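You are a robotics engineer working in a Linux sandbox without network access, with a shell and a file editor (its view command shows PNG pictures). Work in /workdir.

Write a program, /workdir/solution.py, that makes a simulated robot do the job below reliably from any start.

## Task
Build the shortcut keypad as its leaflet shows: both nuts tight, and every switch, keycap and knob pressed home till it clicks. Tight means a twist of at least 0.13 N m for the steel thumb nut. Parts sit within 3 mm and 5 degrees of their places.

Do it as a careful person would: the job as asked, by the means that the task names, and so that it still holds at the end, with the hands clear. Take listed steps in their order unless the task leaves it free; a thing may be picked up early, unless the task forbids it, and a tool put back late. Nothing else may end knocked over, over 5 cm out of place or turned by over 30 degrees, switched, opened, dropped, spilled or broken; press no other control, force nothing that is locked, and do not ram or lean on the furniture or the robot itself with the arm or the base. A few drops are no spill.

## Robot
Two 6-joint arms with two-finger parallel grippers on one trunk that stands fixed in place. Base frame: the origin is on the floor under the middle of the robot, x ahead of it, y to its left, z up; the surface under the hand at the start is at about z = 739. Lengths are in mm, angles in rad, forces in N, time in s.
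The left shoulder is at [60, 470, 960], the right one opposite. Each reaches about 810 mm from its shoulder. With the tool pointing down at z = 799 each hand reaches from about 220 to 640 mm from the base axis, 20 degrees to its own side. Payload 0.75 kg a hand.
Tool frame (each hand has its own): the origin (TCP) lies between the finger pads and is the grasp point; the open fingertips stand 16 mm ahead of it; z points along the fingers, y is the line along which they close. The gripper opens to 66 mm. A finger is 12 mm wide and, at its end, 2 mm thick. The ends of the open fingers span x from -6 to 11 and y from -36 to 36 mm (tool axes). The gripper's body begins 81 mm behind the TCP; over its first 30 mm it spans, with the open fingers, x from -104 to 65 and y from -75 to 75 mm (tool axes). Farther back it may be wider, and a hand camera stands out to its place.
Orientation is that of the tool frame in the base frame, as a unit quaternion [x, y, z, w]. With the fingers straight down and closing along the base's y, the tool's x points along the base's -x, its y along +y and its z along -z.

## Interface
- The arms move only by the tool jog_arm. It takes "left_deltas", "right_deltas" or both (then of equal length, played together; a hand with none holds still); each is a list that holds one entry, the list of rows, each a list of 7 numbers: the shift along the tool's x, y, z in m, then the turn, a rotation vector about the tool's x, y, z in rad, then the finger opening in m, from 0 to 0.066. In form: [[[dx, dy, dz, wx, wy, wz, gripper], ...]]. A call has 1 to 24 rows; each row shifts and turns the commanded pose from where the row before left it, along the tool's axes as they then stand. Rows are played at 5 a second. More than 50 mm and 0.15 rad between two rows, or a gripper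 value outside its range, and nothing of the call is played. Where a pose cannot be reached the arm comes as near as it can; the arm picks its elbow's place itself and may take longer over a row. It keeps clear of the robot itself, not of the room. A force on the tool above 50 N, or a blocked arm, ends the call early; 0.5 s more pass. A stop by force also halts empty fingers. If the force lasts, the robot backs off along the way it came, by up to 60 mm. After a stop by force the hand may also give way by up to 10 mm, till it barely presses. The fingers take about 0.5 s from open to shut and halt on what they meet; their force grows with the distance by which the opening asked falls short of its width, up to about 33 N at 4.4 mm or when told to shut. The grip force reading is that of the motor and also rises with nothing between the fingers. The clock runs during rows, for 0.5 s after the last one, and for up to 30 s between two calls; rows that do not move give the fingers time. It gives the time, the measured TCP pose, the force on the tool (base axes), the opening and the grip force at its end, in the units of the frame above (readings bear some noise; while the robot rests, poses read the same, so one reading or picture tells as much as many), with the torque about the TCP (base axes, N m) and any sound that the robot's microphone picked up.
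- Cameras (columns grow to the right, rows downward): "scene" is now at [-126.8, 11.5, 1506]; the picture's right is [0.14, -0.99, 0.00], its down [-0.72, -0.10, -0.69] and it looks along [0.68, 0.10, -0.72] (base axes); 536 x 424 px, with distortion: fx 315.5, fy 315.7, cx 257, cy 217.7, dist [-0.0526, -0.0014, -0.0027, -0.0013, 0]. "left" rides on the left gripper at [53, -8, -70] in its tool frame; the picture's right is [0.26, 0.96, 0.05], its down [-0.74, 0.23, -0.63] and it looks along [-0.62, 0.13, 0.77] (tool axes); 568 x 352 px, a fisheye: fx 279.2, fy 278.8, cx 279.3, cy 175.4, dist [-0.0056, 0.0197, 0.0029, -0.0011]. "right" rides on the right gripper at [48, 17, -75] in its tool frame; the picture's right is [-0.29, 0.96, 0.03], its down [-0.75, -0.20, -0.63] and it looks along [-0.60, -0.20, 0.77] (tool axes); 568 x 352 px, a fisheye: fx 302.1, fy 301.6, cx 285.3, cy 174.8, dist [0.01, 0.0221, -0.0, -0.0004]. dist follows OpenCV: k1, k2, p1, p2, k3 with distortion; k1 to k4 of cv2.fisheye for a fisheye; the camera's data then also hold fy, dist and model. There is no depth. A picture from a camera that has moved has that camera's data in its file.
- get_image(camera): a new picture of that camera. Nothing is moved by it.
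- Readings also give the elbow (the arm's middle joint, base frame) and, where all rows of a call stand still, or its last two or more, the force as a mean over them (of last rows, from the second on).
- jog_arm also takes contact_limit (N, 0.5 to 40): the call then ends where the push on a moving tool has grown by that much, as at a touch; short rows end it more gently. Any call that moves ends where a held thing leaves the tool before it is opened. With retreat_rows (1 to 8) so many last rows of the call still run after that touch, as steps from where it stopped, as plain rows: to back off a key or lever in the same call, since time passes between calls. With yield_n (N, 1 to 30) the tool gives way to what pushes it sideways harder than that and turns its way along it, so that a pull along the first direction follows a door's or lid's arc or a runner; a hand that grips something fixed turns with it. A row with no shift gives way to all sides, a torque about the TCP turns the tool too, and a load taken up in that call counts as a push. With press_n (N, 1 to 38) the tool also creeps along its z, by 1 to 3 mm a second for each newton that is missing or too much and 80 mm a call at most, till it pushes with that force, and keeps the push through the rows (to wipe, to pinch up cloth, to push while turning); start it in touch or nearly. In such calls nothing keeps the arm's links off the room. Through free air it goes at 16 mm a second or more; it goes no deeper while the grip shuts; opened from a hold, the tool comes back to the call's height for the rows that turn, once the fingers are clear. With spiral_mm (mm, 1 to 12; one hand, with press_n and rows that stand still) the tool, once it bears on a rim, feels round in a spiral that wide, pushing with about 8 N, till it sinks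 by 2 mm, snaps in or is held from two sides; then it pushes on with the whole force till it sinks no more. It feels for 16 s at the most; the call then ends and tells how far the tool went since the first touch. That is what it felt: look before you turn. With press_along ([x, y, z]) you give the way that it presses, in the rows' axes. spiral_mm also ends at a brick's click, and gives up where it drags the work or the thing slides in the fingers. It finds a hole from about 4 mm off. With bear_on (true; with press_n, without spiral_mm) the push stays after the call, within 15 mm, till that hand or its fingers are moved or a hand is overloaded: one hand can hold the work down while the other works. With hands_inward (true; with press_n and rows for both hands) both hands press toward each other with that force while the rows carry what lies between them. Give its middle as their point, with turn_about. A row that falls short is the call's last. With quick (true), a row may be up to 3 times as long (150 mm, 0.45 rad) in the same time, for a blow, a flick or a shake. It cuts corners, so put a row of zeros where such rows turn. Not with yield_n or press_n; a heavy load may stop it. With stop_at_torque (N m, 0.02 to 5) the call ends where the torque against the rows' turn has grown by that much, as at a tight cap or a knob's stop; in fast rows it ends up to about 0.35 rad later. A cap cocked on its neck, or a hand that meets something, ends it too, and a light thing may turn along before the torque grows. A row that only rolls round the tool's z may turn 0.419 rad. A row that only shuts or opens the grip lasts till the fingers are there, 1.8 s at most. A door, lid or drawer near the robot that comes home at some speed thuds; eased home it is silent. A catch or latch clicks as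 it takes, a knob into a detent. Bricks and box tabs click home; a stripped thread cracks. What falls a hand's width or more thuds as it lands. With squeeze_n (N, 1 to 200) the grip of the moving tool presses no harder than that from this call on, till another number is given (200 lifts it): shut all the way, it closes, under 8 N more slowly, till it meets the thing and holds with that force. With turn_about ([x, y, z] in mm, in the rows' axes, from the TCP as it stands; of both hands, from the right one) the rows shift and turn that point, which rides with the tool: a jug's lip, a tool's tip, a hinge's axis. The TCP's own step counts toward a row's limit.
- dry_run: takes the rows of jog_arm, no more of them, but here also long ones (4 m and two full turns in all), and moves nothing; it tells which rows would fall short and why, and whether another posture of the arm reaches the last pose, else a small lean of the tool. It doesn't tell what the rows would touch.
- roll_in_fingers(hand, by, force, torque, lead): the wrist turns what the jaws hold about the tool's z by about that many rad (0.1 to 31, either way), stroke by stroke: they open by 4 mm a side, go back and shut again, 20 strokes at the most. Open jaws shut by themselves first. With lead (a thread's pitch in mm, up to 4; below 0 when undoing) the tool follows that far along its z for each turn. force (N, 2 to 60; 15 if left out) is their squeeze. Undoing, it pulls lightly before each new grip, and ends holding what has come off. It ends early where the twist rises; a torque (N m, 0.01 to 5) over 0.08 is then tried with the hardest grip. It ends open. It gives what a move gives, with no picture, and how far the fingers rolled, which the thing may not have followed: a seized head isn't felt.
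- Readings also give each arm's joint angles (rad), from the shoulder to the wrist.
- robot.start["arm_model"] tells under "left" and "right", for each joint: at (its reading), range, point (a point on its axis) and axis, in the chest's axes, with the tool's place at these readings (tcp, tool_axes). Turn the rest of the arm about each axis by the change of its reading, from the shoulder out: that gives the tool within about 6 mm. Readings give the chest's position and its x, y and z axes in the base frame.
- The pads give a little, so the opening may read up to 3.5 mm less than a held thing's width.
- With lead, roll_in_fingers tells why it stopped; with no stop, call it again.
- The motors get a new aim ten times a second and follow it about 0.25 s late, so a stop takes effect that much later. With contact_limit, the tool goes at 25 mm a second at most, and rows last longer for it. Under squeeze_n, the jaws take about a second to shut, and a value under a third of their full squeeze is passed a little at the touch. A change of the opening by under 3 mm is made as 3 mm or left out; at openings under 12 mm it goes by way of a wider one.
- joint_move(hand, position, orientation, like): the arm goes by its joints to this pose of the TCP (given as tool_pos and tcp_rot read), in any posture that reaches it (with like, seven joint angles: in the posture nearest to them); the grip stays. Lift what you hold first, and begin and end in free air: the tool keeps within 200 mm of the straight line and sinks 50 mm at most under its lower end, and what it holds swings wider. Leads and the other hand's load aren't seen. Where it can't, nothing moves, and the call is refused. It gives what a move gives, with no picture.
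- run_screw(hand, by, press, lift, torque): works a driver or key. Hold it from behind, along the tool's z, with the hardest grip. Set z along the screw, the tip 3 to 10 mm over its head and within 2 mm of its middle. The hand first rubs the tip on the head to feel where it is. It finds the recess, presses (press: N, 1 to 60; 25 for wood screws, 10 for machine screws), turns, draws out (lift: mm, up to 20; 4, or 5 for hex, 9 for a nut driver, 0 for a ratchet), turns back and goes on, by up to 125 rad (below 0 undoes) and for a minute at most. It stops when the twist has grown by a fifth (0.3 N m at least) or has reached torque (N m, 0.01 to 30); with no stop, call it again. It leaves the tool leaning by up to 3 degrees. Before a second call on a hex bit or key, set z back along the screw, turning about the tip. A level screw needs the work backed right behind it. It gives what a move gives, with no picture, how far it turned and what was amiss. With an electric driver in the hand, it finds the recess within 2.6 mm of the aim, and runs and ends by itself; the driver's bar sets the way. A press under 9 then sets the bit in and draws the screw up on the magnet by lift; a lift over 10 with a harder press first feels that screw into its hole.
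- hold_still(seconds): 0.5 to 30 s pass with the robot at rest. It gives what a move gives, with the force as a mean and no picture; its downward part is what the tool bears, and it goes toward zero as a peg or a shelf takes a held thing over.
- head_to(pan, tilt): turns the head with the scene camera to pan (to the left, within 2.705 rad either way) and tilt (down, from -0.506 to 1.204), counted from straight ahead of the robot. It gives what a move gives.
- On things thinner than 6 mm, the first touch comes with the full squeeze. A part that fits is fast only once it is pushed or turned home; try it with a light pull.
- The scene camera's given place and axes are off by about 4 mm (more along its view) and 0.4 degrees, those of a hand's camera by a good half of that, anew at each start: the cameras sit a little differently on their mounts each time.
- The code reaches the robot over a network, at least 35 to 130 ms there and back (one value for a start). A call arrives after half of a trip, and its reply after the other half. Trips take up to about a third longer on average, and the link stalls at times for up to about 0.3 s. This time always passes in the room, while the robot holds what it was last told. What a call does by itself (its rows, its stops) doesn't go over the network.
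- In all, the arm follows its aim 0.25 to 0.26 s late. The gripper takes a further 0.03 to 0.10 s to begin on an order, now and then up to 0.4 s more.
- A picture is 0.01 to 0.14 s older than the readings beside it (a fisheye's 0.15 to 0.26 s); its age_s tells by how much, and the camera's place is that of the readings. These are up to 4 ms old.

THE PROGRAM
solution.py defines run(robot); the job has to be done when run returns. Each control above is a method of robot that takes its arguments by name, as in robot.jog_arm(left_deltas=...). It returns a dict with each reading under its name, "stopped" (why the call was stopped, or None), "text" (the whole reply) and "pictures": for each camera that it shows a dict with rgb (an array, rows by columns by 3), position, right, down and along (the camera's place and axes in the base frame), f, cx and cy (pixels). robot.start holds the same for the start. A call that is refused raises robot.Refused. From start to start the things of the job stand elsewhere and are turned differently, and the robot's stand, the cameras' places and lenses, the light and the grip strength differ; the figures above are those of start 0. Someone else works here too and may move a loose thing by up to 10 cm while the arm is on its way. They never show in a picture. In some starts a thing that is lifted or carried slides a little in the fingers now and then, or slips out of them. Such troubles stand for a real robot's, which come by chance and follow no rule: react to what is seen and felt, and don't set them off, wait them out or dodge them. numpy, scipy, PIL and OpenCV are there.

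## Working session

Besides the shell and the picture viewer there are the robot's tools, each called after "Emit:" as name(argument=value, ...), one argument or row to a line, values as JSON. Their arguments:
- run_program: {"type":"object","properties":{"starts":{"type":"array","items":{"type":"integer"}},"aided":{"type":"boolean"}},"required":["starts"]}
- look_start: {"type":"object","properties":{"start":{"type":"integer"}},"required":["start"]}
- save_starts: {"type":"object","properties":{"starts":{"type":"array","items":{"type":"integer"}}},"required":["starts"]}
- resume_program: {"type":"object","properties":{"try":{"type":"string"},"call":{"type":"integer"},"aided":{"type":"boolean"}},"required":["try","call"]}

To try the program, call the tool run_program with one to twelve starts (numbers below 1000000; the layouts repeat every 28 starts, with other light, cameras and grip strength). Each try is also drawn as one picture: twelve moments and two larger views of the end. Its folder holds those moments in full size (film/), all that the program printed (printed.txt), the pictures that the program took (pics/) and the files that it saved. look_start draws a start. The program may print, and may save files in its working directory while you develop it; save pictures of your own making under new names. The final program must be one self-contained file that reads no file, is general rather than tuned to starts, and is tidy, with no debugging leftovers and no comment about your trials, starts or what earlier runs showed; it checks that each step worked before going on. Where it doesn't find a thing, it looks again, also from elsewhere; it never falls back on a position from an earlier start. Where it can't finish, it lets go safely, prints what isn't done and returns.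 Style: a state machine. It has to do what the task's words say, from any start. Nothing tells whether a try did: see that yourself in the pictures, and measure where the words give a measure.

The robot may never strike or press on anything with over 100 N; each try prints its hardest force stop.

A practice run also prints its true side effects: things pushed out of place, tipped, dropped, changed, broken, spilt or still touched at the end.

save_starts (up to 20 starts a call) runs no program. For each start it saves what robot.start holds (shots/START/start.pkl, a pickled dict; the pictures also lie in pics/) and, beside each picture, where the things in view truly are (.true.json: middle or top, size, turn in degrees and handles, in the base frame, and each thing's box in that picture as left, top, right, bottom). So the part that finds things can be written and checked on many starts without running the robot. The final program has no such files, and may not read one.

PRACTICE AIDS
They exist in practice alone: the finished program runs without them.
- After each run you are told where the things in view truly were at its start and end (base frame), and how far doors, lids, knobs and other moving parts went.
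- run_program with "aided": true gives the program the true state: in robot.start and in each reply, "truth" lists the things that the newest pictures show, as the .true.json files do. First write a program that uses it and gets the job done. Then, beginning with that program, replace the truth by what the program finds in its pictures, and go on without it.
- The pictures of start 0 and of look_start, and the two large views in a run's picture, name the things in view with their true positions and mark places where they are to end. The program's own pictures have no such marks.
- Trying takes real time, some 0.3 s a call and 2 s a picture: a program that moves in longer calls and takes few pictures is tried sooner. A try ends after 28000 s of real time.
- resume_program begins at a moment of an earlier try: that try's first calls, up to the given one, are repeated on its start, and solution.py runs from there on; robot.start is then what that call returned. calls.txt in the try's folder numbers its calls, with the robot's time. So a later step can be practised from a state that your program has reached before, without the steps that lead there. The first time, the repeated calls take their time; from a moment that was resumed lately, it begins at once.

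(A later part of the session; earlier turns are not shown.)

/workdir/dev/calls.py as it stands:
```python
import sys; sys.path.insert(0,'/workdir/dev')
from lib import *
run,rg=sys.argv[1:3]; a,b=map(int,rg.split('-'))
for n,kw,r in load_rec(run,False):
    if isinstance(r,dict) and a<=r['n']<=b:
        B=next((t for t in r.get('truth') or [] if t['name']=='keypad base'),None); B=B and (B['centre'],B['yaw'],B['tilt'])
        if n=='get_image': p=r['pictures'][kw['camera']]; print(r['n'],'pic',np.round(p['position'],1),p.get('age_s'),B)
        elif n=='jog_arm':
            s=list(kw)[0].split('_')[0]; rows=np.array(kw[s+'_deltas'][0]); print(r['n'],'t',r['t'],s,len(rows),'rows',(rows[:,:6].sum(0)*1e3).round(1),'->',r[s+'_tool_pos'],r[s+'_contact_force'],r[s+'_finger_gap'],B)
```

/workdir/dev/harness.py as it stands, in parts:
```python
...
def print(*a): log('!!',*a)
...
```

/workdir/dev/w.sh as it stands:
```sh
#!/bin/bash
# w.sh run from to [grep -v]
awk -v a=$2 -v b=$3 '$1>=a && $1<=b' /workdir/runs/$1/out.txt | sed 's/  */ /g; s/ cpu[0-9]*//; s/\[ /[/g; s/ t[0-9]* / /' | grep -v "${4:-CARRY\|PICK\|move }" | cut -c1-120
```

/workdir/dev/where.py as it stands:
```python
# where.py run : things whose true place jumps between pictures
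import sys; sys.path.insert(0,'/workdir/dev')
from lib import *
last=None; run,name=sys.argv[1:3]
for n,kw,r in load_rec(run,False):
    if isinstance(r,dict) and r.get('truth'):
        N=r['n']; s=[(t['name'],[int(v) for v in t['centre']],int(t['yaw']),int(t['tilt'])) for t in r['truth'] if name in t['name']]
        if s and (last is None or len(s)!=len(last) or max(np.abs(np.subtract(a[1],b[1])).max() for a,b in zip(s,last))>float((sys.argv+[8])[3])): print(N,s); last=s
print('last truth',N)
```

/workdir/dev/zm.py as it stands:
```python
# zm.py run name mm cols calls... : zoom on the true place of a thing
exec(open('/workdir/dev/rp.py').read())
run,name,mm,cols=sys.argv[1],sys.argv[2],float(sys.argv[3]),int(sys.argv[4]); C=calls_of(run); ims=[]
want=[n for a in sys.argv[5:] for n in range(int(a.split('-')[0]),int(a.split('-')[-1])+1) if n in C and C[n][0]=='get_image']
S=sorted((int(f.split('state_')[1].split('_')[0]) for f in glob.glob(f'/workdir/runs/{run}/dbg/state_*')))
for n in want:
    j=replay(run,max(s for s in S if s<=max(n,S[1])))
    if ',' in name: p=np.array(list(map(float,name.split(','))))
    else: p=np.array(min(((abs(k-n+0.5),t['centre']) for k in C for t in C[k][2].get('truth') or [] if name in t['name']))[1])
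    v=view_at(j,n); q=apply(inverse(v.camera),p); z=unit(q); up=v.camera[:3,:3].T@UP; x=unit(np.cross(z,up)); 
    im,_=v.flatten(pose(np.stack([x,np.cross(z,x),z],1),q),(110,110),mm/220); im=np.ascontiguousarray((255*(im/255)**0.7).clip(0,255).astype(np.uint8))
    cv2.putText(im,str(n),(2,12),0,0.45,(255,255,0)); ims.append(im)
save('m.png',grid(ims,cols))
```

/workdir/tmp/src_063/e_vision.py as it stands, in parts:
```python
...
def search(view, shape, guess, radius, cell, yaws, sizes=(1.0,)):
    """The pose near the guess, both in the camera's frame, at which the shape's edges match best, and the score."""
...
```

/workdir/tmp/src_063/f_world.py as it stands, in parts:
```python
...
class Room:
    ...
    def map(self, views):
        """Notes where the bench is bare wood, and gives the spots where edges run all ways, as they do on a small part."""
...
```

View /workdir/tmp/m.png

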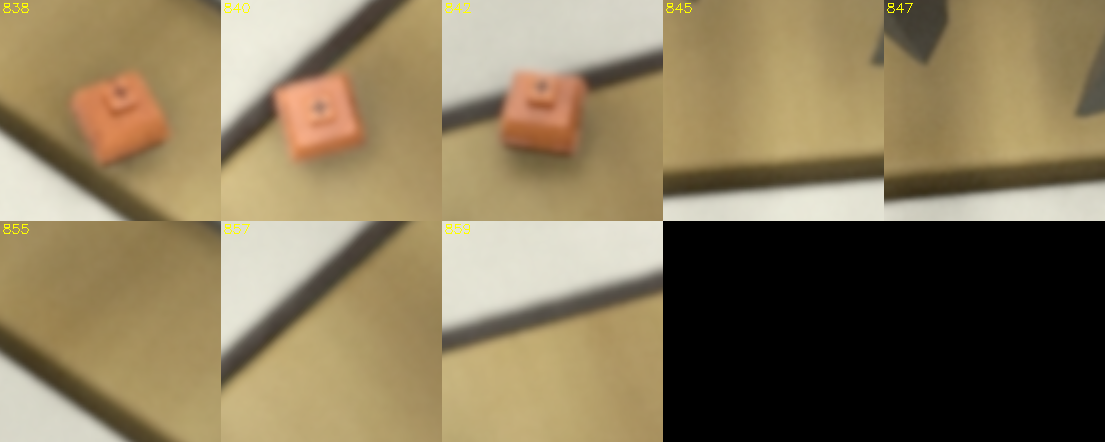

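```bash
cd /workdir && cat src/f_world.py
```

```text
# ---------------------------------------------------------------- colours and loose parts

class Palette:
    """The keys' colours on the leaflet, from left to right, as one camera sees them."""

    def __init__(self, view, drawing):
        def patch(x, y, half):
            return np.median(view.flatten(drawing @ pose(position=[x, y, 0]), half, 1.3)[0], (0, 1))

        self.paper = patch(0, -48, (70, 4))
        self.keys = np.array([self.tint(patch(*at, (3, 3))) for at in KEYS])
        self.distinct = all(norm(one - other) > 0.25 for one, other in itertools.combinations(self.keys, 2))

    def tint(self, colour):
        """What each channel lacks to the strongest one, weighted by how little the light changes that."""
        balanced = colour / self.paper
        return (balanced.max() - balanced) / max(balanced.max(), 0.4) * [2.5, 3.5, 1.8]


class Match:
    """How well a kind of part, lying in one way, fits the pictures of a spot."""

    def __init__(self, views, weights, guess, scale, lie, yaws, radius=14):
        self.lie = lie
        frame, self.fits = follow(views, lie.shape, guess, scale, radius, yaws, [4, 4, 3.5, 0.003, 0.003, 0.15])
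        self.frame = triangulated(frame, views, self.fits, lie.shape.points.mean(0), scale)
        self.score = np.average([fit.support - self.wrong_end(view, fit) for view, fit in zip(views, self.fits)], weights=weights)
        self.score = self.score * (1.2 if lie.kind is SWITCH else 1) - 0.07 * (lie.tip > 0) - 0.08 * (tilt_of(guess) > 0.01)

    def wrong_end(self, view, fit):
        """The cost of not seeing a switch's black foot or a knob's bore where it should show, or the bore where it should not."""
        kind, frame = self.lie.kind, fit.pose @ self.lie.pose
        facing = unit(inverse(frame)[:3, 3] - kind.height / 2 * UP)[2]

        def ring(size, height):
            return view.colours(view.pixels(apply(frame, circle(size, height)))[None])

        if kind is KNOB:
            bore, face = (ring(size, kind.height * (facing > 0)).sum(-1).min() for size in (3, 10))
            return 0.4 * abs(facing) * abs(np.clip(5 * (0.95 - (bore + 1) / (face + 1)), 0, 1) - (facing < 0))
        if kind is SWITCH and facing < 0:
            return 0.3 * facing ** 2 * np.clip(np.median(ring(8, 3.4).max(-1)) / 50 - 2, 0, 1)
        return 0.0

    def leaning(self, views, weights, scale):
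        """The best match if the part may also lean on something."""
        best = self
        for step in (0.4, 0.25, 0.15, 0.08):
            middle = self.lie.shape.points.mean(0) * scale
            guesses = [best.frame @ placed(rot(step * turn[:3, 0]), middle, middle) for turn in turned(pose(), 4)]
            best = max([best] + [Match(views, weights, guess, scale, self.lie, spaced(0.15, 0.15), 4) for guess in guesses],
                       key=lambda match: match.score)
        return best

    def unexplained(self, views, weights, spot, scale):
        return np.average([np.log(unexplained(view, self.lie.shape, fit.pose, apply(inverse(view.camera), spot) / scale))
                           for view, fit in zip(views, self.fits)], weights=weights)

    def note_colour(self, views, weights, palettes):
        """Notes how little this looks like the part for each of its kind's places. A colour that doesn't show may be any."""
        kind = self.lie.kind
        distances, brightness, worth = [[0.5] * len(kind.places)], [0 if kind is KNOB else 150], [0.02 * sum(weights)]
        painted = kind.shape.points[kind.shape.points[:, 2] >= 8 * (kind is SWITCH)]
        inner = 0.35 * painted.mean(0) + 0.65 * painted
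        for view, fit, weight in zip(views, self.fits, weights):
            frame, palette = fit.pose @ self.lie.pose, palettes[view.arm]
            shown = ~(SWITCH_FOOT.hides(inner, inverse(frame)[:3, 3]) & (kind is SWITCH))
            if shown.sum() > 3:
                colours = view.colours(view.pixels(apply(frame, inner[shown]))[None])[0]
                colour = np.median(colours[np.argsort(colours.sum(1))[:len(colours) // 2]], 0)      # highlights are clipped
                tint = palette.tint(colour)
                distances.append(norm(palette.keys - tint) if kind in COLOURED else [0.6 * norm(tint)] * len(kind.places))
                brightness.append(colour.max())
                worth.append(weight * shown.mean())
        off_colour = np.average(distances, 0, worth * np.clip(260 - np.array(brightness), 5, 35))
        darkness = np.clip((85 - np.average(brightness, weights=worth)) / 35, 0, 1)
        self.unlike = 2 * (0.8 - self.score) + off_colour + 0.7 * abs(darkness - (kind is KNOB))


class Sighting:
    """Something that may be a loose part, with its best match of each kind."""

    def __init__(self, views, spot, scale, palettes, any_lie, closely):
        ball = np.vstack([circle(30, 0, corners=6), circle(30, 18, corners=6)]) + spot

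        def worth(view):
            camera = view.camera
            clear = view.share_shown(inverse(camera), ball)
            return (clear + 0.01) ** 4 * (camera[2, 3] - spot[2]) / norm(camera[:3, 3] - spot) ** 2

        views = sorted(views, key=worth, reverse=True)[:3]
        weights = [worth(view) ** 2 for view in views]
        matches = [Match(views, weights, pose(position=spot + UP), scale, lie, yaws)
                   for kind in SMALL_PARTS for lie in kind.lies if any_lie or not lie.tip for yaws in lie.yaw_ranges]
        if closely:
            likely = max(match.score for match in matches) - 0.15
            matches += [match.leaning(views, weights, scale) for match in matches if not match.lie.tip or match.score > likely]
        matches = list(dict.fromkeys(matches))
        middle = max(matches, key=lambda match: match.score).frame[:3, 3] + 7 * UP
        left = np.array([match.unexplained(views, weights, middle, scale) for match in matches])
        for match, own in zip(matches, left):
            if match.lie.kind is NUT:       # steel mirrors its surroundings
                match.score -= 0.1 * (own - left.min())
            else:
                match.score -= 0.15 * (own - left.min()) + 0.12 * (own + 2.3)
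        self.matches = {match.lie.kind: match for match in sorted(matches, key=lambda match: match.score)}
        for match in self.matches.values():
            match.score -= 1.5 * max(0.0, 0.42 - match.score) * closely     # from near by a real part fits better than that
            match.note_colour(views, weights, palettes)
        self.best = min(self.matches.values(), key=lambda match: match.unlike.min())
        self.position, self.doubt = self.best.frame[:3, 3], self.best.unlike.min()

    def is_at(self, position):
        return norm((self.position - position)[:2]) < 10

    def unlike(self, step):
        """How little this looks like the part that a step needs."""
        return 1.5 * self.matches[step.kind].unlike[step.number] - 0.5 * self.doubt


# ---------------------------------------------------------------- the room

class Room:
    """What the hands must keep clear of: the leaflet, the robot's body and all that stands on the bench."""

    CELL, MIDDLE, HALF = 1.25, np.array([490.0, 0.0]), np.array([260, 440])

    def __init__(self):
        self.bench = self.leaflet = self.leaflet_width = self.modem = self.busy = None
        self.cluttered = np.ones(2 * self.HALF[::-1] + 1, np.float32)
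        self.clutter_height = self.known_height = 0 * self.cluttered

    def note_leaflet(self, frame, width):
        self.leaflet, self.leaflet_width = frame, width
        self.modem = level([*frame[:2, 3], self.bench], yaw_of(frame)) @ pose(position=MODEM_PLACE)

    def place_leaflet(self, views):
        """Finds more nearly where the leaflet stands, by its paper having more blue than what shows beside it."""
        foot, cameras = level([*self.leaflet[:2, 3], self.bench], yaw_of(self.leaflet)), [inverse(view.camera) for view in views]

        def sheet(x, y, yaw, wider):
            return foot @ level([x, y, LEAFLET_FOOT], yaw) @ pose(rot([LEAFLET_SLOPE, 0, 0])), self.leaflet_width + wider

        def mismatch(change):
            (frame, width), contrast = sheet(*change), 0.0
            rims = [[(x * width, inset, 0) for x in spaced(0.48, 0.04)]
                    + [(side * (width / 2 - inset), y, 0) for side in (-1, 1) for y in range(5, 100, 10)] for inset in (-2, 2)]
            for view, camera in zip(views, cameras):
                pixels = view.pixels(apply(camera @ frame, np.array(rims)))
                outside, inside = view.colours(pixels)[..., 2]
                contrast += np.tanh((inside - outside) / 60) @ view.shows(pixels).min(0)
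            return -contrast

        limits = [(-25, 25), (-25, 25), (-0.05, 0.05), (-15, 8)]
        self.note_leaflet(*sheet(*differential_evolution(mismatch, limits, seed=0, maxiter=30, polish=False).x))

    def place_modem(self, views):
        shape = solid(*(oblong(*MODEM_SIZE[:2], z) for z in (0, MODEM_SIZE[2])), step=4)
        best = sorted(views, key=lambda view: -view.share_shown(inverse(view.camera) @ self.modem, shape.points))[:6]
        self.modem, _ = follow(best, shape, self.modem, 1.0, 50, spaced(0.06, 0.03), [10, 10, 2, 0.003, 0.003, 0.03], 2.0)

    def cells(self, points):
        return np.clip(np.round((points[..., :2] - self.MIDDLE) / self.CELL).astype(np.int32) + self.HALF, 0, 2 * self.HALF)

    def under(self, layer, points):
        return layer[tuple(self.cells(points).T[::-1])]

    def grid(self):
        rows, columns = np.indices(self.cluttered.shape, np.float32)
        return (np.dstack([columns, rows]) - self.HALF) * self.CELL + self.MIDDLE

    def disc(self, diameter):
        return cv2.getStructuringElement(cv2.MORPH_ELLIPSE, (int(diameter / self.CELL) | 1,) * 2)

    def paint(self, layer, points, value):
        return cv2.fillConvexPoly(layer, cv2.convexHull(self.cells(points).astype(np.int32)), value)

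    def shade(self, eye, height=0.0):
        """The outline of what the leaflet hides from there at this height, or half way up a small part on the bench."""
        rise = 0.9 * (eye[2] - self.bench)
        rays = apply(self.leaflet, oblong(self.leaflet_width, rise, 0, y=rise / 2)) - eye
        return (eye + rays * (max(height, self.bench + 9) - eye[2]) / rays[:, 2:])[:, :2].astype(np.float32)

    def hides(self, spot, eye, margin=0.0):
        return cv2.pointPolygonTest(self.shade(eye, spot[2]), spot[:2].tolist(), True) > -margin

    def map(self, views):
        """Notes where the bench is bare wood, and gives the spots where edges run all ways, as they do on a small part."""
        grid, plane = self.grid(), pose(position=[*self.MIDDLE, self.bench + 9])
        middle = (np.abs(grid - self.MIDDLE) < [150, 250]).all(-1)
        weight, bare, busy = 0.002, 0.0, 0.0

        def laid_flat(view):
            camera = view.camera
            image, clear = view.flatten(inverse(camera) @ plane, self.HALF, self.CELL)
            height = camera[2, 3] - self.bench
            nearness = 200 * height / (height ** 2 + ((grid - camera[:2, 3]) ** 2).sum(-1))
            return image, self.paint(cv2.erode(clear, np.ones((17, 17))), self.shade(camera[:3, 3]), 0) * nearness ** 5

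        for arm in {view.arm for view in views}:
            own = [view for view in views if view.arm is arm]
            wood = np.median(np.vstack([image[middle & (worth > 0.05)][::20] for image, worth in map(laid_flat, own)]), 0)
            for image, worth in map(laid_flat, own):
                xx, yy, xy = gradient_products(image)
                edgy = np.dstack([xx + yy, xx - yy, 2 * xy]) / (xx + yy + 8.0 ** 2)[..., None]
                around = cv2.GaussianBlur(edgy, (0, 0), 6 / self.CELL)
                ratio = np.log((image + 10) / (wood + 10))
                shade = ratio.mean(-1)
                wooden = (norm(ratio - shade[..., None]) < 0.22) & (shade > -0.7)
                bare = bare + worth * (wooden & (cv2.GaussianBlur(edgy[..., 0], (0, 0), 1.5) < 0.45))
                busy, weight = busy + worth * (around[..., 0] - norm(around[..., 1:])), weight + worth
        self.cluttered = np.clip(1.4 - 2 * bare / weight, 0, 1).astype(np.float32)
        busy = self.busy = cv2.GaussianBlur(busy / weight, (0, 0), 2)
        return grid[(busy == cv2.dilate(busy, np.ones((13, 13)))) & (busy > 0.24)]

    def beside(self, position):
        """The likeliest spot for a second part close by this one."""
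        ring = circle(40, self.bench, *position[:2])
        return ring[self.under(self.busy, ring).argmax()]

    def discount(self, outlines):
        """Takes known things out of the clutter. Of the rest, what is broad is taken to be tall."""
        for outline in outlines:
            self.paint(self.cluttered, outline, 0)
        self.cluttered = cv2.morphologyEx(self.cluttered, cv2.MORPH_OPEN, self.disc(4))
        broad = cv2.morphologyEx((self.cluttered > 0.5).astype(np.uint8), cv2.MORPH_OPEN, self.disc(40))
        self.clutter_height = 18 + 32 * cv2.dilate(broad, self.disc(16))

    def taken_up(self, outlines):
        """The cells at the clutter as it is now, or in one of these outlines."""
        layer = cv2.dilate((self.cluttered > 0.5).astype(np.uint8), self.disc(14))
        for outline in outlines:
            self.paint(layer, outline, 1)
        return layer

    def set_known(self, outlines):
        self.known_height = 0 * self.cluttered
        for outline in sorted(outlines, key=lambda points: points[:, 2].mean()):
            self.paint(self.known_height, outline, outline[:, 2].mean() - self.bench)

    def intrusion(self, points, margin=10.0):
        """How deep the points go into the margins round the leaflet, the wall behind it, the modem and the robot's body."""
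        x, y, z = apply(inverse(self.leaflet), points).T
        leaflet = np.minimum.reduce([self.leaflet_width / 2 - np.abs(x), LEAFLET_HEIGHT * self.leaflet_width - y, -z])
        wall = y * np.cos(LEAFLET_SLOPE) - z * np.sin(LEAFLET_SLOPE) - LEAFLET_DEPTH * self.leaflet_width
        modem = (MODEM_SIZE * [0.5, 0.5, 1] - np.abs(apply(inverse(self.modem), points))).min(1)
        body = np.minimum(190 - points[:, 0], 848 - points[:, 2])
        return max(0.0, leaflet.max() + margin, wall.max() + margin, 2 * modem.max() + margin, body.max() + min(margin, 10))

    def hindrance(self, tool, hull):
        """The cost of having a hand with this hull at that pose."""
        points = apply(tool, hull)
        height, known = points[:, 2] - self.bench, self.under(self.known_height, points)
        doubtful = (self.under(self.cluttered, points) * np.clip(self.under(self.clutter_height, points) - height, 0, 10)).mean()
        certain = np.clip(known - height, 0, known)
        too_low = (-1.5 - 0.1 * hull[:, 2] - height).max(initial=0)
        fixtures = (self.intrusion(points) / 10) ** 2 + 0.6 * self.intrusion(points[hull[:, 2] > 0], 3)
        return 0.3 * doubtful + 0.1 * norm(certain) + too_low + fixtures

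    def free_spots(self, giver, taker, kept_free=None, count=3):
        """Spots on bare wood, far from all else, that one arm reaches and the other reaches with ease."""
        free = ((self.cluttered < 0.4) & (self.known_height == 0)).astype(np.uint8)
        if kept_free is not None:
            self.paint(free, kept_free, 0)
        grid, spots = self.grid(), []
        cost = (30 / np.clip(self.CELL * cv2.distanceTransform(free, cv2.DIST_L2, 3), 1, 55)) ** 3
        cost += np.clip(300 - grid[..., 0], 0, None) / 100      # nearer the robot the bench ends
        for arm, leeway in ((giver, 150), (taker, 25)):
            distance = norm(grid - arm.chain.shoulder[:2])
            cost += np.clip(np.abs(distance - 440) - 120, 0, None) / leeway + np.abs(grid[..., 0] - 390) / 1500
        for _ in range(count):
            spots.append(np.r_[grid.reshape(-1, 2)[cost.argmin()], self.bench])
            cost[norm(grid - spots[-1][:2]) < 20] = np.inf
        return spots
```

```bash
cd /workdir && sed -n 1,200p dev/rp.py | head -70; python3 dev/zm.py 063_start152 635,-318,735 70 5 532 536 539 541 777 779 781 784 786 788
```

```text
# offline replay: feeds recorded replies to a saved job state (valid while the calls' kinds stay the same)
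exec(open('/workdir/dev/off.py').read())
for _f in ('rec','harness'): exec(compile(open(f'/workdir/dev/{_f}.py').read(),_f,'exec'))
class Done(Exception): pass
_RECS={}
def calls_of(run):
    if run not in _RECS: _RECS.clear(); _RECS[run]={r['n']:(n,kw,r) for n,kw,r in load_rec(run,False) if isinstance(r,dict)}
    return _RECS[run]
class Replay:
    class Refused(Exception): pass
    def __init__(s,run,n): s.C=calls_of(run); s.n=n; s.t=0; s.truth=None; s.fits=[]
    def put(s,name,kw,r): s.fits.append((kw,r))
    def __getattr__(s,name):
        if name.startswith('__'): raise AttributeError(name)
        def f(**kw):
            s.n+=1; n,_,r=s.C[s.n]
            if n!=name: raise Done((s.n,n,name))
            s.t=r.get('t',s.t); s.truth=r.get('truth') or s.truth
            return {**r,'pictures':{k:{**c,'rgb':cv2.imdecode(c['png'],1)} for k,c in r['pictures'].items()}}
        return f
def replay(run,call,tag='*'):
    global ROBOT,OUT,JOB
    ROBOT=Replay(run,call); OUT=sys.stdout if os.environ.get("V") else open(os.devnull,"w"); JOB=load_state(run,call,tag); return JOB
def view_at(job,n):
    C=ROBOT.C; arm=next(a for a in job.cell.arms if a.side==C[n][1]['camera']); m=max(k for k in C if k<n and C[k][0]=='jog_arm')
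    arm.note(C[m][2]); ROBOT.n=n-1; return job.cell.look(arm)
def states(run,tag): return sorted(int(f.split('_')[-1-len(tag.split('_'))]) for f in glob.glob(f'/workdir/runs/{run}/dbg/state_*[0-9]_{tag}.pkl'))
def survey_views(run,k=0):
    a=states(run,'SURVEY')[k]; b=min(n for n in states(run,'CHOOSE') if n>a); j=replay(run,b,'CHOOSE'); C=ROBOT.C
    V=[]
    for n in range(a+1,b+1):
        if C[n][0]=='get_image': V.append(view_at(j,n)); V[-1].n=n
    return j,V
def upgrade(j):
    r=j.room
    if getattr(r,'modem',None) is None: r.note_leaflet(r.leaflet,r.leaflet_width)
    return j
Thing.last_seen=None; Step.pushes=0
Step.others=None
Step.sweeps=0
```

View /workdir/tmp/m.png

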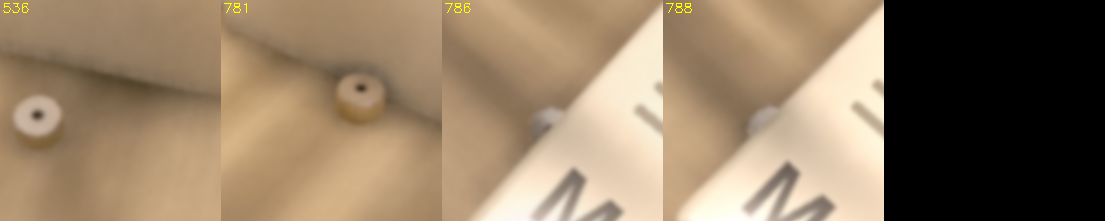

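```bash
cd /workdir && bash dev/w.sh 063_start152 536 545 'xxx'; python3 dev/calls.py 063_start152 537-543 | cut -c1-150; python3 dev/where.py 063_start152 "nut" 2 | awk '$1>500 && $1<800' | grep "'steel thumb nut', \[6" | cut -c1-70 | uniq -f1 | head; python3 dev/show.py 063_start152 3 0.75 538-543 760-770
```

```text
536 inspect thumb nut 0.78 tip0.0 [653.4 -304.4 2.1] col1 0.26
536 PLAN right via [390. -326.] lean 0.80 at [643. -299. 752.] hind 0.22
536 PICK thumb nut 2
543 gap 0.0
543 !! thumb nut 2: the fingers missed it
543 RECOVER thumb nut 2
537 t 906.7 right 20 rows [  28.   -21.9   49.9 -111.3 -521.  -187. ] -> [646.6, -282.4, 794.2] [-9.5, -4.6, 5.3] 27.7 ([409.0, 41.0, 742.0], -90.0, 0
538 pic [ 573.9 -232.7  806.8] 0.186 ([409.0, 41.0, 742.0], -90.0, 0)
539 t 908.4 right 5 rows [20.9 -0.7 14.1 -0.3  8.6 -9.4] -> [644.8, -282.4, 772.7] [-3.6, -1.4, 3.9] 27.7 ([409.0, 41.0, 742.0], -90.0, 0)
540 pic [ 571.9 -233.4  786.1] 0.201 ([409.0, 41.0, 742.0], -90.0, 0)
541 t 910.1 right 5 rows [13.1  3.5 12.1 -8.  -3.7  5. ] -> [644.2, -280.7, 751.8] [-8.9, -4.8, 5.6] 27.7 ([409.0, 41.0, 742.0], -90.0, 0)
542 pic [ 570.9 -231.7  765.1] 0.196 ([409.0, 41.0, 742.0], -90.0, 0)
543 t 911.2 right 1 rows [0. 0. 0. 0. 0. 0.] -> [644.8, -278.8, 752.2] [-9.9, -7.1, 3.5] 0.0 ([409.0, 41.0, 742.0], -90.0, 0)
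525 [('steel thumb nut', [656, -302, 732], 126, 0), ('steel thumb nut'
543 [('steel thumb nut', [689, -315, 732], 117, 0), ('steel thumb nut'
564 [('steel thumb nut', [689, -315, 732], 117, 0)]
569 [('steel thumb nut', [689, -315, 732], 117, 0), ('steel thumb nut'
654 [('steel thumb nut', [689, -315, 732], 117, 0)]
656 [('steel thumb nut', [689, -315, 732], 117, 0), ('steel thumb nut'
677 [('steel thumb nut', [689, -315, 732], 117, 0)]
681 [('steel thumb nut', [689, -315, 732], 117, 0), ('steel thumb nut'
768 [('steel thumb nut', [631, -322, 732], 112, 0), ('steel thumb nut'
[538, 540, 542, 768, 770]
```

View /workdir/tmp/m.png

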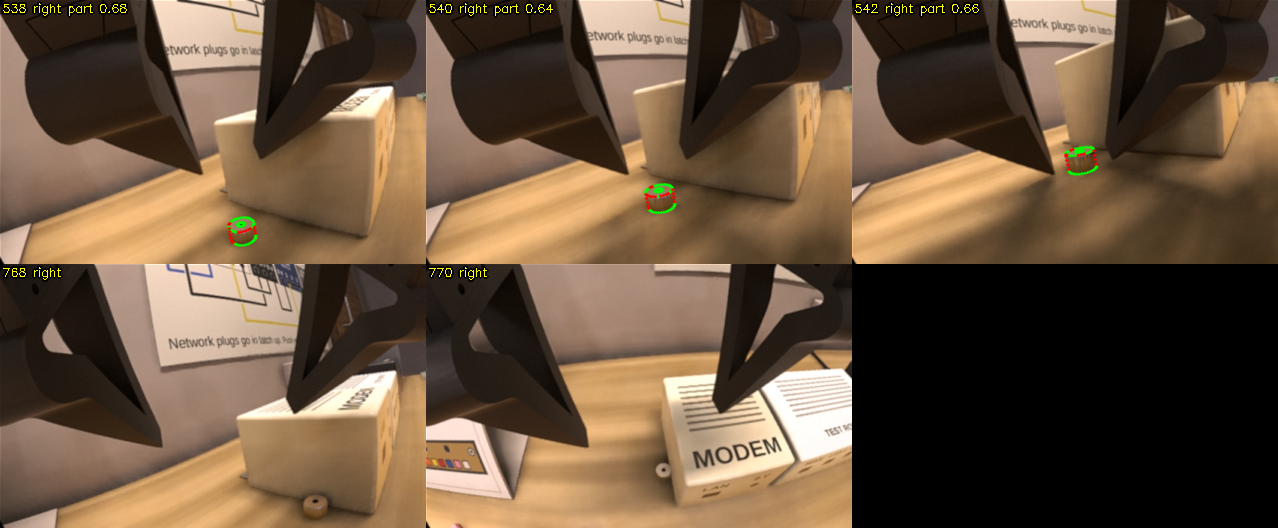

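```bash
cd /workdir && bash dev/w.sh 063_start78 706 800 'move\|CARRY\|press [0-9]\|FIND\|PICK' | head -48; echo; bash dev/w.sh 063_start73 1505 1535 'move\|CARRY\|press [0-9]\|FIND\|PICK'; python3 - <<'EOF'
import glob,re
import numpy as np
R=[]
for f in sorted(glob.glob('/workdir/runs/063_*/out.txt')):
    L=open(f).read().split('\n')
    for i,l in enumerate(L):
        if ' REGRIP ' in l:
            k=i+1; ats=[]; gap=None; out='?'
            while k<len(L):
                if ' SEAT ' in L[k]: out='ok'; break
                if '!!' in L[k]: out=L[k].split(':')[1][:25]; break
                if '  at [' in L[k]:
                    m=re.search(r'z(-?\d+) yaw\S+ tilt(\d+)',L[k]); ats.append((gap is not None,)+(tuple(map(int,m.groups())) if m else (0,0)))
                if ' gap ' in L[k]: gap=L[k].split()[-1]
                k+=1
            pre=[a[1:] for a in ats if not a[0]]; post=[a[1:] for a in ats if a[0]]
            R.append((len(pre),pre[-1] if pre else None,post[-1] if post else None,out))
print(len(R),'pecks',np.bincount([r[0] for r in R]))
print('z before',np.unique([r[1][0] for r in R if r[1]],return_counts=True))
print('tilt after',np.unique([r[2][1] for r in R if r[2]],return_counts=True))
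print([r for r in R if r[3]!='ok'])
EOF
```

```text
707 inspect switch 0.70 tip0.0 [527.3 352.1 1.1] col1 0.28
707 PLAN left direct lean -0.10 at [524. 355. 749.] hind 0.00
713 fit part s0.48 v1.00 m0.7 [-0.7 -0. 1.8 -0. 0. -0. ]
715 gap 14.2
717 at [-265.2 159.1 23.1 0.5 0.5 -129.6] | green key 517 359 z23 yaw-33 tilt1
720 at [0.2 -0.6 47. -0.1 0. 0.4] | green key 387 78 z47 yaw97 tilt1
722 at [0.2 -0.9 29.6 -0. -0.1 0.2] | green key 387 78 z30 yaw96 tilt1
722 REGRIP switch 1
724 at [3. 2.4 21.5 0.7 -0.9 0.2] | green key 391 76 z22 yaw96 tilt2
728 fit part s0.38 v1.00 m0.9 [0.5 -0.6 0.2 0.1 0.2 -0.5]
728 fit part s0.38 v1.00 m0.6 [0.5 -0.7 0.2 0.1 0.2 -0.4]
728 !! switch 1: it did not stay upright
728 RECOVER switch 1
740 inspect switch 0.44 tip0.0 [395. 70.1 22.5] col1 0.90
746 inspect switch 0.45 tip0.0 [394.8 70.1 22.5] col1 0.89
746 PLAN left direct lean 0.00 at [395. 66. 771.] hind 0.00
750 fit part s0.45 v1.00 m0.6 [-0.2 0. 1.1 -0. -0. 0.2]
752 fit part s0.37 v1.00 m0.3 [0.3 0. -0.7 0. 0. 0.1]
752 fit part s0.37 v1.00 m0.2 [0.2 0. -0.7 0. 0. 0.1]
753 gap 14.2
755 fit part s0.42 v0.71 m0.9 [1.2 0.6 -2.4 -0.4 0.6 0.7]
755 at [3.6 2.3 49.3 -0.5 0.6 1.3] | green key 391 75 z49 yaw97 tilt0
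757 at [-1.2 0.4 45.5 -0.1 0.1 -0.3] | green key 387 79 z45 yaw96 tilt1
759 at [-0. -0.7 30.6 -0. -0. -0.3] | green key 386 78 z30 yaw96 tilt1
759 REGRIP switch 1
761 at [3.7 2. 22.2 0.8 -1.1 0.2] | green key 389 75 z22 yaw96 tilt2
763 at [3.3 3.8 22.2 1.3 -1. 0.1] | green key 391 75 z22 yaw96 tilt2
767 fit part s0.38 v1.00 m0.8 [0.5 0.6 -0.2 0.2 0.1 -0.6]
767 fit part s0.38 v1.00 m0.7 [0.5 0.6 -0.1 0.2 0.1 -0.7]
767 !! switch 1: it did not stay upright
767 RECOVER switch 1
779 inspect switch 0.46 tip0.0 [396.4 70. 22.5] col1 0.85
785 inspect switch 0.45 tip0.0 [396.4 70.1 22.7] col1 0.90
785 PLAN left direct lean -0.00 at [397. 66. 772.] hind 0.00
789 fit part s0.47 v1.00 m0.7 [0.2 0.2 -0.1 -0. 0. -0.3]
791 fit part s0.40 v1.00 m0.4 [-0. 0.1 -0.2 -0. -0. 0. ]
791 fit part s0.41 v1.00 m0.1 [0.1 0.2 -0.4 -0. -0. -0. ]
793 gap 14.2
795 fit part s0.42 v0.73 m0.8 [0.3 0.5 -1.2 -0.2 0.8 0.4]
795 at [4.4 5.2 49.4 -0.2 0.8 -0.5] | green key 393 74 z49 yaw96 tilt0
797 at [0.1 -2. 45.4 -0.2 0.2 0.2] | green key 385 77 z45 yaw96 tilt1
799 at [-0.1 -0.5 29.4 -0.2 0.1 0.4] | green key 387 78 z29 yaw96 tilt1
799 REGRIP switch 1

1507 fit keypad s0.57 v0.92 m2.8 [1.8 1. 0.7 0.1 -0.1 0.2]
1507 at [-3.5 1.1 42.9 -0.2 0.6 -0.4] | green key 446 -23 z44 yaw138 tilt1
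1509 fit keypad s0.55 v0.91 m2.9 [-0.9 -1.3 -0.3 0. -0. 0.1]
1509 at [2.3 -3.8 31.5 -0.4 -0.3 -0.6] | green key 447 -29 z33 yaw137 tilt1
1509 REGRIP switch 4
1511 at [6.1 -5. 27.1 -0.7 -1.5 -0.3] | green key 448 -32 z28 yaw138 tilt1
1513 fit keypad s0.42 v0.91 m5.7 [-1.1 -2.7 -0.2 0.1 -0.1 0.6]
1513 at [5. -5. 27. -0.1 -0.7 -1. ] | green key 446 -28 z28 yaw138 tilt0
1515 fit keypad s0.20 v0.91 m6.0 [-1.3 -2.8 -0.4 0. -0.1 0.5]
1515 at [5.1 -5.1 27.1 0.2 0.4 -2. ] | green key 444 -24 z28 yaw138 tilt1
1517 fit keypad s0.19 v0.90 m4.9 [-1. -2.3 -0.8 -0. 0.1 0. ]
1517 at [5.3 -5.1 27.2 0.2 2.3 -1.3] | green key 441 -18 z28 yaw140 tilt3
1519 fit keypad s0.16 v0.88 m0.5 [-0.1 -0.2 -0. -0. 0. -0.1]
1519 fit keypad s0.58 v0.91 m3.1 [-4. -9.4 0.1 0. -0. 2. ]
1519 at [4.9 -5.1 27.2 0.7 4.8 -2.1] | green key 436 -9 z28 yaw141 tilt6
1523 fit part s0.28 v0.82 m4.6 [-1. 3.3 3.9 -0.3 0.1 0.3]
1523 fit part s0.25 v0.83 m2.5 [2.5 3.9 2.4 -0.1 -0. 0.1]
1523 !! switch 4: it did not stay upright
1523 RECOVER switch 4
1530 fit keypad s0.55 v0.81 m3.0 [-2.4 -0.4 1.3 -0. 0.2 0. ]
77 pecks [ 0 63 11  1  0  2]
z before (array([18, 20, 21, 22, 23, 25, 26, 28, 31]), array([ 1,  7, 21, 29, 15,  1,  1,  1,  1]))
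tilt after (array([ 0,  1,  2,  3, 36]), array([47, 19,  3,  1,  1]))
[(1, (20, 2), None, ' it did not stay upright'), (3, (31, 14), None, ' the keypad is not where '), (1, (26, 4), None, ' it did not stay upright'), (5, (28, 6), None, ' it did not stay upright'), (1, (22, 2), None, ' it did not stay upright'), (2, (22, 2), None, ' it did not stay upright')]
```

```bash
cd /workdir && cat src/f_things.py src/e_vision2.py; grep -n "def find_boards" -B45 -A45 src/*.py | cut -d- -f3- | head -120
```

```text
# ---------------------------------------------------------------- things

class Thing:
    """A rigid thing whose pose is estimated: in the base frame or, while a hand holds it, in that tool's frame."""

    MODEL_ERROR = np.array([0.08, 0.08, 0.2, 0.002, 0.002, 0.001])

    def __init__(self, shape, frame, estimate, doubt, holder=None, of_kit=True):
        self.shape, self.frame, self.estimate, self.holder, self.of_kit = shape, frame, estimate, holder, of_kit
        self.block = estimate.add(self, doubt)
        self.lead, self.last_seen = 0.0, None

    def correct(self, change):
        self.frame = self.frame @ small_pose(change)

    @property
    def pose(self):
        return self.holder.tool @ self.frame if self.holder else self.frame

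    @property
    def scale(self):
        return self.estimate.scale if self.of_kit else 1.0

    def at(self, x, y, z=0.0):
        """The pose of a point of the shape."""
        return self.pose @ pose(position=np.array([x, y, z]) * self.scale)

    def relocate(self, frame, doubt, holder=None):
        self.frame, self.holder, self.last_seen = frame, holder, None
        self.estimate.loosen(self.block, doubt, 0.0)

    def loosen(self, doubt):
        self.estimate.loosen(self.block, doubt)

    def in_camera(self, view):
        """The pose in the camera's frame, in the units of the shape."""
        return resized(inverse(view.arm.mount if self.holder else view.camera) @ self.frame, 1 / self.scale)

    def sensitivity(self, view):
        """How that pose changes with the estimate."""
        arm, estimate, seen = view.arm, self.estimate, self.in_camera(view)
        turn, place = seen[:3, :3].T, seen[:3, 3]
        by_camera = -np.block([[turn / self.scale, turn @ np.cross(place, np.eye(3))], [np.zeros((3, 3)), turn]])
        jacobian = np.zeros((6, len(estimate.covariance)))
        jacobian[:, self.block] = np.diag([1 / self.scale] * 3 + [1] * 3)
        jacobian[:3, estimate.block[0]] = -turn @ place * self.of_kit
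        jacobian[:, arm.block[arm.MOUNT]] = by_camera
        if not self.holder:
            tool, motion = arm.true_forward(view.joints)
            camera = tool @ arm.mount
            motion[:3] += np.cross(motion[3:].T, camera[:3, 3] - tool[:3, 3]).T
            by_joints = by_camera @ np.kron(np.eye(2), camera[:3, :3].T) @ motion
            jacobian[:, arm.block[:18]] = np.hstack([by_joints, by_joints * arm.levers(view.joints), by_joints])
        return jacobian

    def fit(self, view):
        """Looks for the thing as far round its expected place as the doubt about it goes."""
        expected = self.in_camera(view)
        prior, eye = self.estimate.spread(self.sensitivity(view)) + np.diag(self.MODEL_ERROR ** 2), inverse(expected)[:3, 3]
        doubt, distance, extent = np.sqrt(np.diag(prior)), norm(eye), norm(self.shape.points[:, :2]).max()
        blur = (1.5 if extent < 20 else 0.5) * distance / view.lens["f"]        # it alters a thing's size
        prior[:3, :3] += np.outer(eye, eye) * (blur / extent) ** 2
        cell, starts = max(distance / view.lens["f"], extent / 140, doubt[0] / 18), [expected]
        if view.share_shown(expected, self.shape.points) > min(0.2, norm(doubt[:3]) / 50):
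            yaws = spaced(min(3 * doubt[5], 0.8), 2.5 * cell / extent)
            sizes = 1 + spaced(min(2 * doubt[2] / distance, 0.15), 4 * cell / extent)
            starts.append(search(view, self.shape, expected, min(2 + 3 * norm(doubt[:3]), 130), cell, yaws, sizes)[1])
        reaches = (9, 6, 4, 3, 2, 2) if doubt[3:5].max() > 0.015 else (4, 3, 2, 2)
        fit = max((Fit(view, self.shape, start, expected, prior, reaches) for start in starts), key=lambda fit: fit.support)
        fit.prior, fit.surprise = prior, np.sqrt(fit.change @ np.linalg.solve(prior, fit.change))
        return fit

    def accept(self, view, fit):
        self.estimate.update(self.sensitivity(view), lambda: pose_vector(inverse(self.in_camera(view)) @ fit.pose),
                             fit.prior, fit.covariance)
        self.last_seen = fit.pose, fit.support

    def track(self, view, support=0.45, in_view=0.25):
        """Takes the picture in if it shows the thing plainly, about where it is expected."""
        fit = self.fit(view)
        seen = fit.support > support and fit.in_view > in_view and fit.surprise < 6
        if seen:
            self.accept(view, fit)
        return seen

    def watch(self, view, doubt, **limits):
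        """Tracks a thing that may have shifted by about this doubt or, failing that, by several times more."""
        for factor in (1, 7):
            self.loosen(factor * np.asarray(doubt))
            if self.track(view, **limits):
                return True
        return False

    def watch_for_slip(self, view, doubt):
        """A held part is measured anew only if it has plainly moved, as the edges behind it can mislead."""
        seen, support = self.last_seen
        unmoved = Fit(view, self.shape, seen, seen, np.diag(self.MODEL_ERROR ** 2) / 100, (2,)).support
        if unmoved < 0.45 * support:
            self.watch(view, doubt, support=max(0.4, 2 * unmoved), in_view=0.15)

    def seek(self, view, guesses, doubt):
        """Tracks a thing afresh, from the likeliest of these poses."""
        def merit(guess):
            self.relocate(guess, doubt)
            fit = self.fit(view)
            return fit.support * min(fit.in_view, 0.5)

        self.relocate(max(guesses, key=merit), doubt)
        return self.track(view, 0.48, 0.4)

    def turn_round(self):
        self.frame, self.lead = self.frame @ pose(rot_z(np.pi)), -self.lead
        self.estimate.loosen(self.block[[0, 1, 3, 4]], 0.0, -1.0)

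    def face_likelier_way(self, view):
        """Adds up, picture by picture, by how much the thing matches better than it would after a half turn."""
        for _ in range(2):
            fit = self.fit(view)
            self.lead += fit.support * fit.in_view
            self.turn_round()
        if self.lead < 0:
            self.turn_round()


# ---------------------------------------------------------------- the first look, with the head's camera

BENCH = 739.0      # about the height of the bench


def find_boards(picture, bench=BENCH):
    """Rough poses of the circuit board, the base and the plate; the first two may be off by a half turn."""
    view, poses = View(picture), []
    (red, green, blue), brightness = np.moveaxis(view.image, -1, 0), view.image.max(-1) + 5
    wood = np.median(view.flatten(inverse(view.camera) @ pose(position=[420, 0, bench]), (15, 30), 10)[0], (0, 1))
    purple = np.clip((np.minimum(red, blue) - green) / brightness * 6 - 0.3, 0, 1)
    grey = np.clip(np.minimum(3.6 - 4 * brightness / wood.max(), 1.5 - 2.5 * np.abs(red - blue) / np.ptp(wood)), 0, 1)
    pitted = np.clip(3.6 - 4 * brightness / cv2.morphologyEx(brightness, cv2.MORPH_CLOSE, np.ones((1, 9))), 0, 1)
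    for likeness, shape, height, turn in ((purple, mark(oblong(224, 58.1, 0), 4), 10, np.pi),
                                          (grey, mark(oblong(233, 67, 9), 4), 0, np.pi),
                                          (pitted, plate_holes(), 12, 2 * np.pi)):
        view.image = np.dstack([40 * likeness] * 3)
        guess = inverse(view.camera) @ pose(position=[440, 0, bench + height])
        _, seen = search(view, shape, guess, (220, 400), 3.2, np.arange(0, turn, 0.045), (0.93, 0.98))
        view.cover(apply(seen, shape.points), 3)
        poses.append(scaled_to_height(view.camera, seen, bench + height)[0])
    return poses


def scaled_to_height(camera, seen, height):
    """The pose and size that look like the seen one, with the origin at that height."""
    size = (height - camera[2, 3]) / (camera[2, :3] @ seen[:3, 3])
    return camera @ resized(seen, size), size


def find_leaflet(picture, bench, width=440):
    """The pose and width of the leaflet, which leans back behind the work."""
    view, shape = View(picture), leaflet_shape(width)
    guesses = [level([600, 0, bench], yaw - np.pi / 2) @ pose(rot([LEAFLET_SLOPE, 0, 0])) for yaw in spaced(0.36, 0.06)]
    _, seen = max((search(view, shape, inverse(view.camera) @ guess, (300, 140), 6, [0], 1 + spaced(0.2, 0.025))
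                       for guess in guesses), key=lambda found: found[0])
    fit = Fit(view, shape, seen, seen, np.diag(np.square([10, 10, 30, 0.01, 0.04, 0.03])))
    frame, size = scaled_to_height(view.camera, fit.pose, bench)
    return frame, width * size


# ---------------------------------------------------------------- the first look, with the head's camera

BENCH = 739.0      # about the height of the bench


src/e_vision2.py:6:def find_boards(picture, bench=BENCH):
    """Rough poses of the circuit board, the base and the plate; the first two may be off by a half turn."""
    view, poses = View(picture), []
    (red, green, blue), brightness = np.moveaxis(view.image, -1, 0), view.image.max(-1) + 5
    wood = np.median(view.flatten(inverse(view.camera) @ pose(position=[420, 0, bench]), (15, 30), 10)[0], (0, 1))
    purple = np.clip((np.minimum(red, blue) - green) / brightness * 6 - 0.3, 0, 1)
    grey = np.clip(np.minimum(3.6 - 4 * brightness / wood.max(), 1.5 - 2.5 * np.abs(red - blue) / np.ptp(wood)), 0, 1)
    pitted = np.clip(3.6 - 4 * brightness / cv2.morphologyEx(brightness, cv2.MORPH_CLOSE, np.ones((1, 9))), 0, 1)
    for likeness, shape, height, turn in ((purple, mark(oblong(224, 58.1, 0), 4), 10, np.pi),
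                                          (grey, mark(oblong(233, 67, 9), 4), 0, np.pi),
                                          (pitted, plate_holes(), 12, 2 * np.pi)):
        view.image = np.dstack([40 * likeness] * 3)
        guess = inverse(view.camera) @ pose(position=[440, 0, bench + height])
        _, seen = search(view, shape, guess, (220, 400), 3.2, np.arange(0, turn, 0.045), (0.93, 0.98))
        view.cover(apply(seen, shape.points), 3)
        poses.append(scaled_to_height(view.camera, seen, bench + height)[0])
    return poses


def scaled_to_height(camera, seen, height):
    """The pose and size that look like the seen one, with the origin at that height."""
    size = (height - camera[2, 3]) / (camera[2, :3] @ seen[:3, 3])
    return camera @ resized(seen, size), size


def find_leaflet(picture, bench, width=440):
    """The pose and width of the leaflet, which leans back behind the work."""
    view, shape = View(picture), leaflet_shape(width)
    guesses = [level([600, 0, bench], yaw - np.pi / 2) @ pose(rot([LEAFLET_SLOPE, 0, 0])) for yaw in spaced(0.36, 0.06)]
    _, seen = max((search(view, shape, inverse(view.camera) @ guess, (300, 140), 6, [0], 1 + spaced(0.2, 0.025))
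                       for guess in guesses), key=lambda found: found[0])
    fit = Fit(view, shape, seen, seen, np.diag(np.square([10, 10, 30, 0.01, 0.04, 0.03])))
    frame, size = scaled_to_height(view.camera, fit.pose, bench)
    return frame, width * size
```

```bash
cd /workdir && bash dev/w.sh 063_start77 535 570 'xxx' | tail -14; python3 dev/calls.py 063_start77 556-566 | cut -c1-130; sed -n '/^def hand(/,/^def /p;/^def placed/,/^def /p;/^def hand_points/,/^def /p' src/*.py | grep -v '^$' | head -40; sed -n '/^class View/,/^def /p' src/e_vision.py
```

```text
550 twist q-1.48 0.111 gap 13.9
551 twist q-1.88 0.154 gap 13.9
557 twist q1.75 0.168 gap 13.9
562 !! thumb nut 1: the left arm was stopped: the rows must be a list of 1 to 24 entries
562 RECOVER thumb nut 1
564 move left [462. 93. 830.] miss [-3.7 4.3 -20.5]
566 move right [469. -76. 829.] miss [8.3 5.9 25.3]
567 move left [320. 440. 900.] miss [-3.6 1.2 -7.9]
568 move right [405. -26. 909.] miss [7.3 4.3 24.4]
569 CHECK thumb nut 1
556 t 969.4 left 1 rows [0. 0. 0. 0. 0. 0.] -> [459.5, 93.8, 788.5] [2.6, -2.8, -0.5] 13.9 ([457.0, -7.0, 758.0], -85.0, 0)
557 t 970.4 left 2 rows [  0.   0.   0.   0.   0. 800.] -> [460.3, 93.9, 788.9] [-3.3, 2.4, -3.4] 13.9 ([457.0, -7.0, 758.0], -85.
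558 t 971.2 left 1 rows [  0.   0.   0.   0.   0. 400.] -> [460.6, 93.8, 789.3] [3.3, -2.8, -0.6] 13.9 ([457.0, -7.0, 758.0], -85.
559 t 972.2 left 2 rows [  0.   0.   0.   0.   0. 800.] -> [459.9, 93.1, 789.3] [-3.2, 2.6, -0.6] 13.9 ([457.0, -7.0, 758.0], -85.
560 t 973.3 left 2 rows [  0.   0.   0.   0.   0. 800.] -> [461.1, 97.1, 789.3] [-1.9, 4.0, 0.9] 12.9 ([459.0, -7.0, 758.0], -86.0
561 t 974.3 left 1 rows [0. 0. 0. 0. 0. 0.] -> [461.2, 93.9, 789.9] [9.4, -7.6, -3.1] 25.8 ([459.0, -7.0, 758.0], -86.0, 0)
563 t 975.6 left 1 rows [0. 0. 0. 0. 0. 0.] -> [460.7, 94.1, 791.0] [-2.3, 2.3, -4.3] 32.6 ([459.0, -7.0, 758.0], -86.0, 0)
564 t 977.6 left 7 rows [ -7.4  -3.  -67.   -6.5 -39.7  14.1] -> [463.5, 90.2, 853.9] [-1.2, 0.4, -5.0] 32.6 ([459.0, -7.0, 758.0]
565 t 978.6 right 1 rows [0. 0. 0. 0. 0. 0.] -> [467.9, -74.6, 785.9] [1.0, 1.6, 14.2] 6.8 ([459.0, -7.0, 758.0], -86.0, 0)
566 t 980.6 right 7 rows [-42.4  -6.8 -50.7  23.6 -29.6 -14. ] -> [460.3, -80.1, 804.0] [1.3, 1.5, -5.8] 6.1 ([458.0, -7.0, 758.0]
def hand(yaw, lean=0.0):
    """The tool's rotation when its camera faces along yaw and its fingers lean that way from straight down."""
    return rot_z(yaw) @ rot([0.0, -lean, 0.0]) @ TOOL_DOWN
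def placed(rotation, own_point, point):
def placed(rotation, own_point, point):
    """The pose with this rotation that puts a point of its own on the given one."""
    return pose(rotation, point - rotation @ np.asarray(own_point, float))
def swing_between(first, second):
def hand_points(opening):
    """Points on the outside of a hand, in the tool's frame."""
    fingers = [finger_pair(opening, sections).points[::every] for sections, every in ((FINGERTIP, 2), (FINGER_SHANK, 8))]
    front = [mark(outline, 11).points for outline in (oblong(56, 150, -68), oblong(14, 58, -66, 59), oblong(24, 44, -100, -92))]
    back = [oblong(56, 150, -100), oblong(14, 58, -95, 59), oblong(24, 44, -140, -92), square(70, -235)]
    return np.vstack(fingers + front + back)
MODEM_SIZE, MODEM_PLACE = np.array([87.0, 100.0, 60.0]), (415, 45, 0)      # the place is rough, counted from the leaflet
LEAFLET_SLOPE, LEAFLET_FOOT = 1.065, 3.0
LEAFLET_HEIGHT, LEAFLET_DEPTH = 0.71, 0.44         # as the next two, in widths of the leaflet
DRAWING_PLACE, DRAWING_SCALE = np.array([0.3167, 0.105, 0.0]), 0.001247
def leaflet_shape(width):
class View:
    """A picture, with the pose of its camera and the pixels that the hand leaves clear."""

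    def __init__(self, picture, arm=None):
        self.lens, self.arm = picture, arm
        self.image = cv2.GaussianBlur(picture["rgb"].astype(np.float32), (0, 0), 0.7)
        self.clear = np.ones(self.image.shape[:2], np.uint8)
        if arm:
            self.joints = arm.joints
            self.clear = cv2.circle(0 * self.clear, (round(picture["cx"]), round(picture["cy"])),
                                    round(1.08 * picture["f"]), 1, -1)

    @property
    def camera(self):
        return self.arm.true_forward(self.joints)[0] @ self.arm.mount if self.arm else camera_pose(self.lens)

    def pixels(self, points):
        """Where points in the camera's frame show."""
        lens, k = self.lens, self.lens["dist"]
        x, y, z = np.moveaxis(points, -1, 0)
        if lens["model"] == "fisheye":
            radius = np.hypot(x, y) + 1e-12
            angle = np.minimum(np.arctan2(radius, z), 1.7)
            gain = angle * np.polyval([*k[3::-1], 1], angle ** 2) / radius
            u, v = x * gain, y * gain
        else:
            x, y = x / z, y / z
            r2 = x * x + y * y
            gain = np.polyval([k[4], k[1], k[0], 1], r2)
            u = x * gain + 2 * k[2] * x * y + k[3] * (r2 + 2 * x * x)
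            v = y * gain + 2 * k[3] * x * y + k[2] * (r2 + 2 * y * y)
        return np.stack([lens["f"] * u + lens["cx"], lens["fy"] * v + lens["cy"]], -1)

    def colours(self, pixels):
        return cv2.remap(self.image, pixels.astype(np.float32), None, cv2.INTER_LINEAR)

    def shows(self, pixels):
        return cv2.remap(self.clear, pixels.astype(np.float32), None, cv2.INTER_NEAREST)

    def share_shown(self, frame, points):
        return self.shows(self.pixels(apply(frame, points))[None]).mean()

    def cover(self, points, margin=2):
        """Marks what lies behind the convex hull of points in the camera's frame as hidden."""
        hull = cv2.convexHull(self.pixels(points).round().astype(np.int32))
        cv2.fillConvexPoly(self.clear, hull, 0)
        cv2.polylines(self.clear, [hull], True, 0, 2 * margin - 1)

    def flatten(self, plane, half, cell):
        """The picture, and what of it is clear, laid on the xy plane of a pose in the camera's frame."""
        y, x = np.mgrid[-half[1]:half[1] + 1, -half[0]:half[0] + 1] * cell
        pixels = self.pixels(apply(plane, np.stack([x, y, 0 * x], -1)))
        return self.colours(pixels), self.shows(pixels)


def gradient_products(image):
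```

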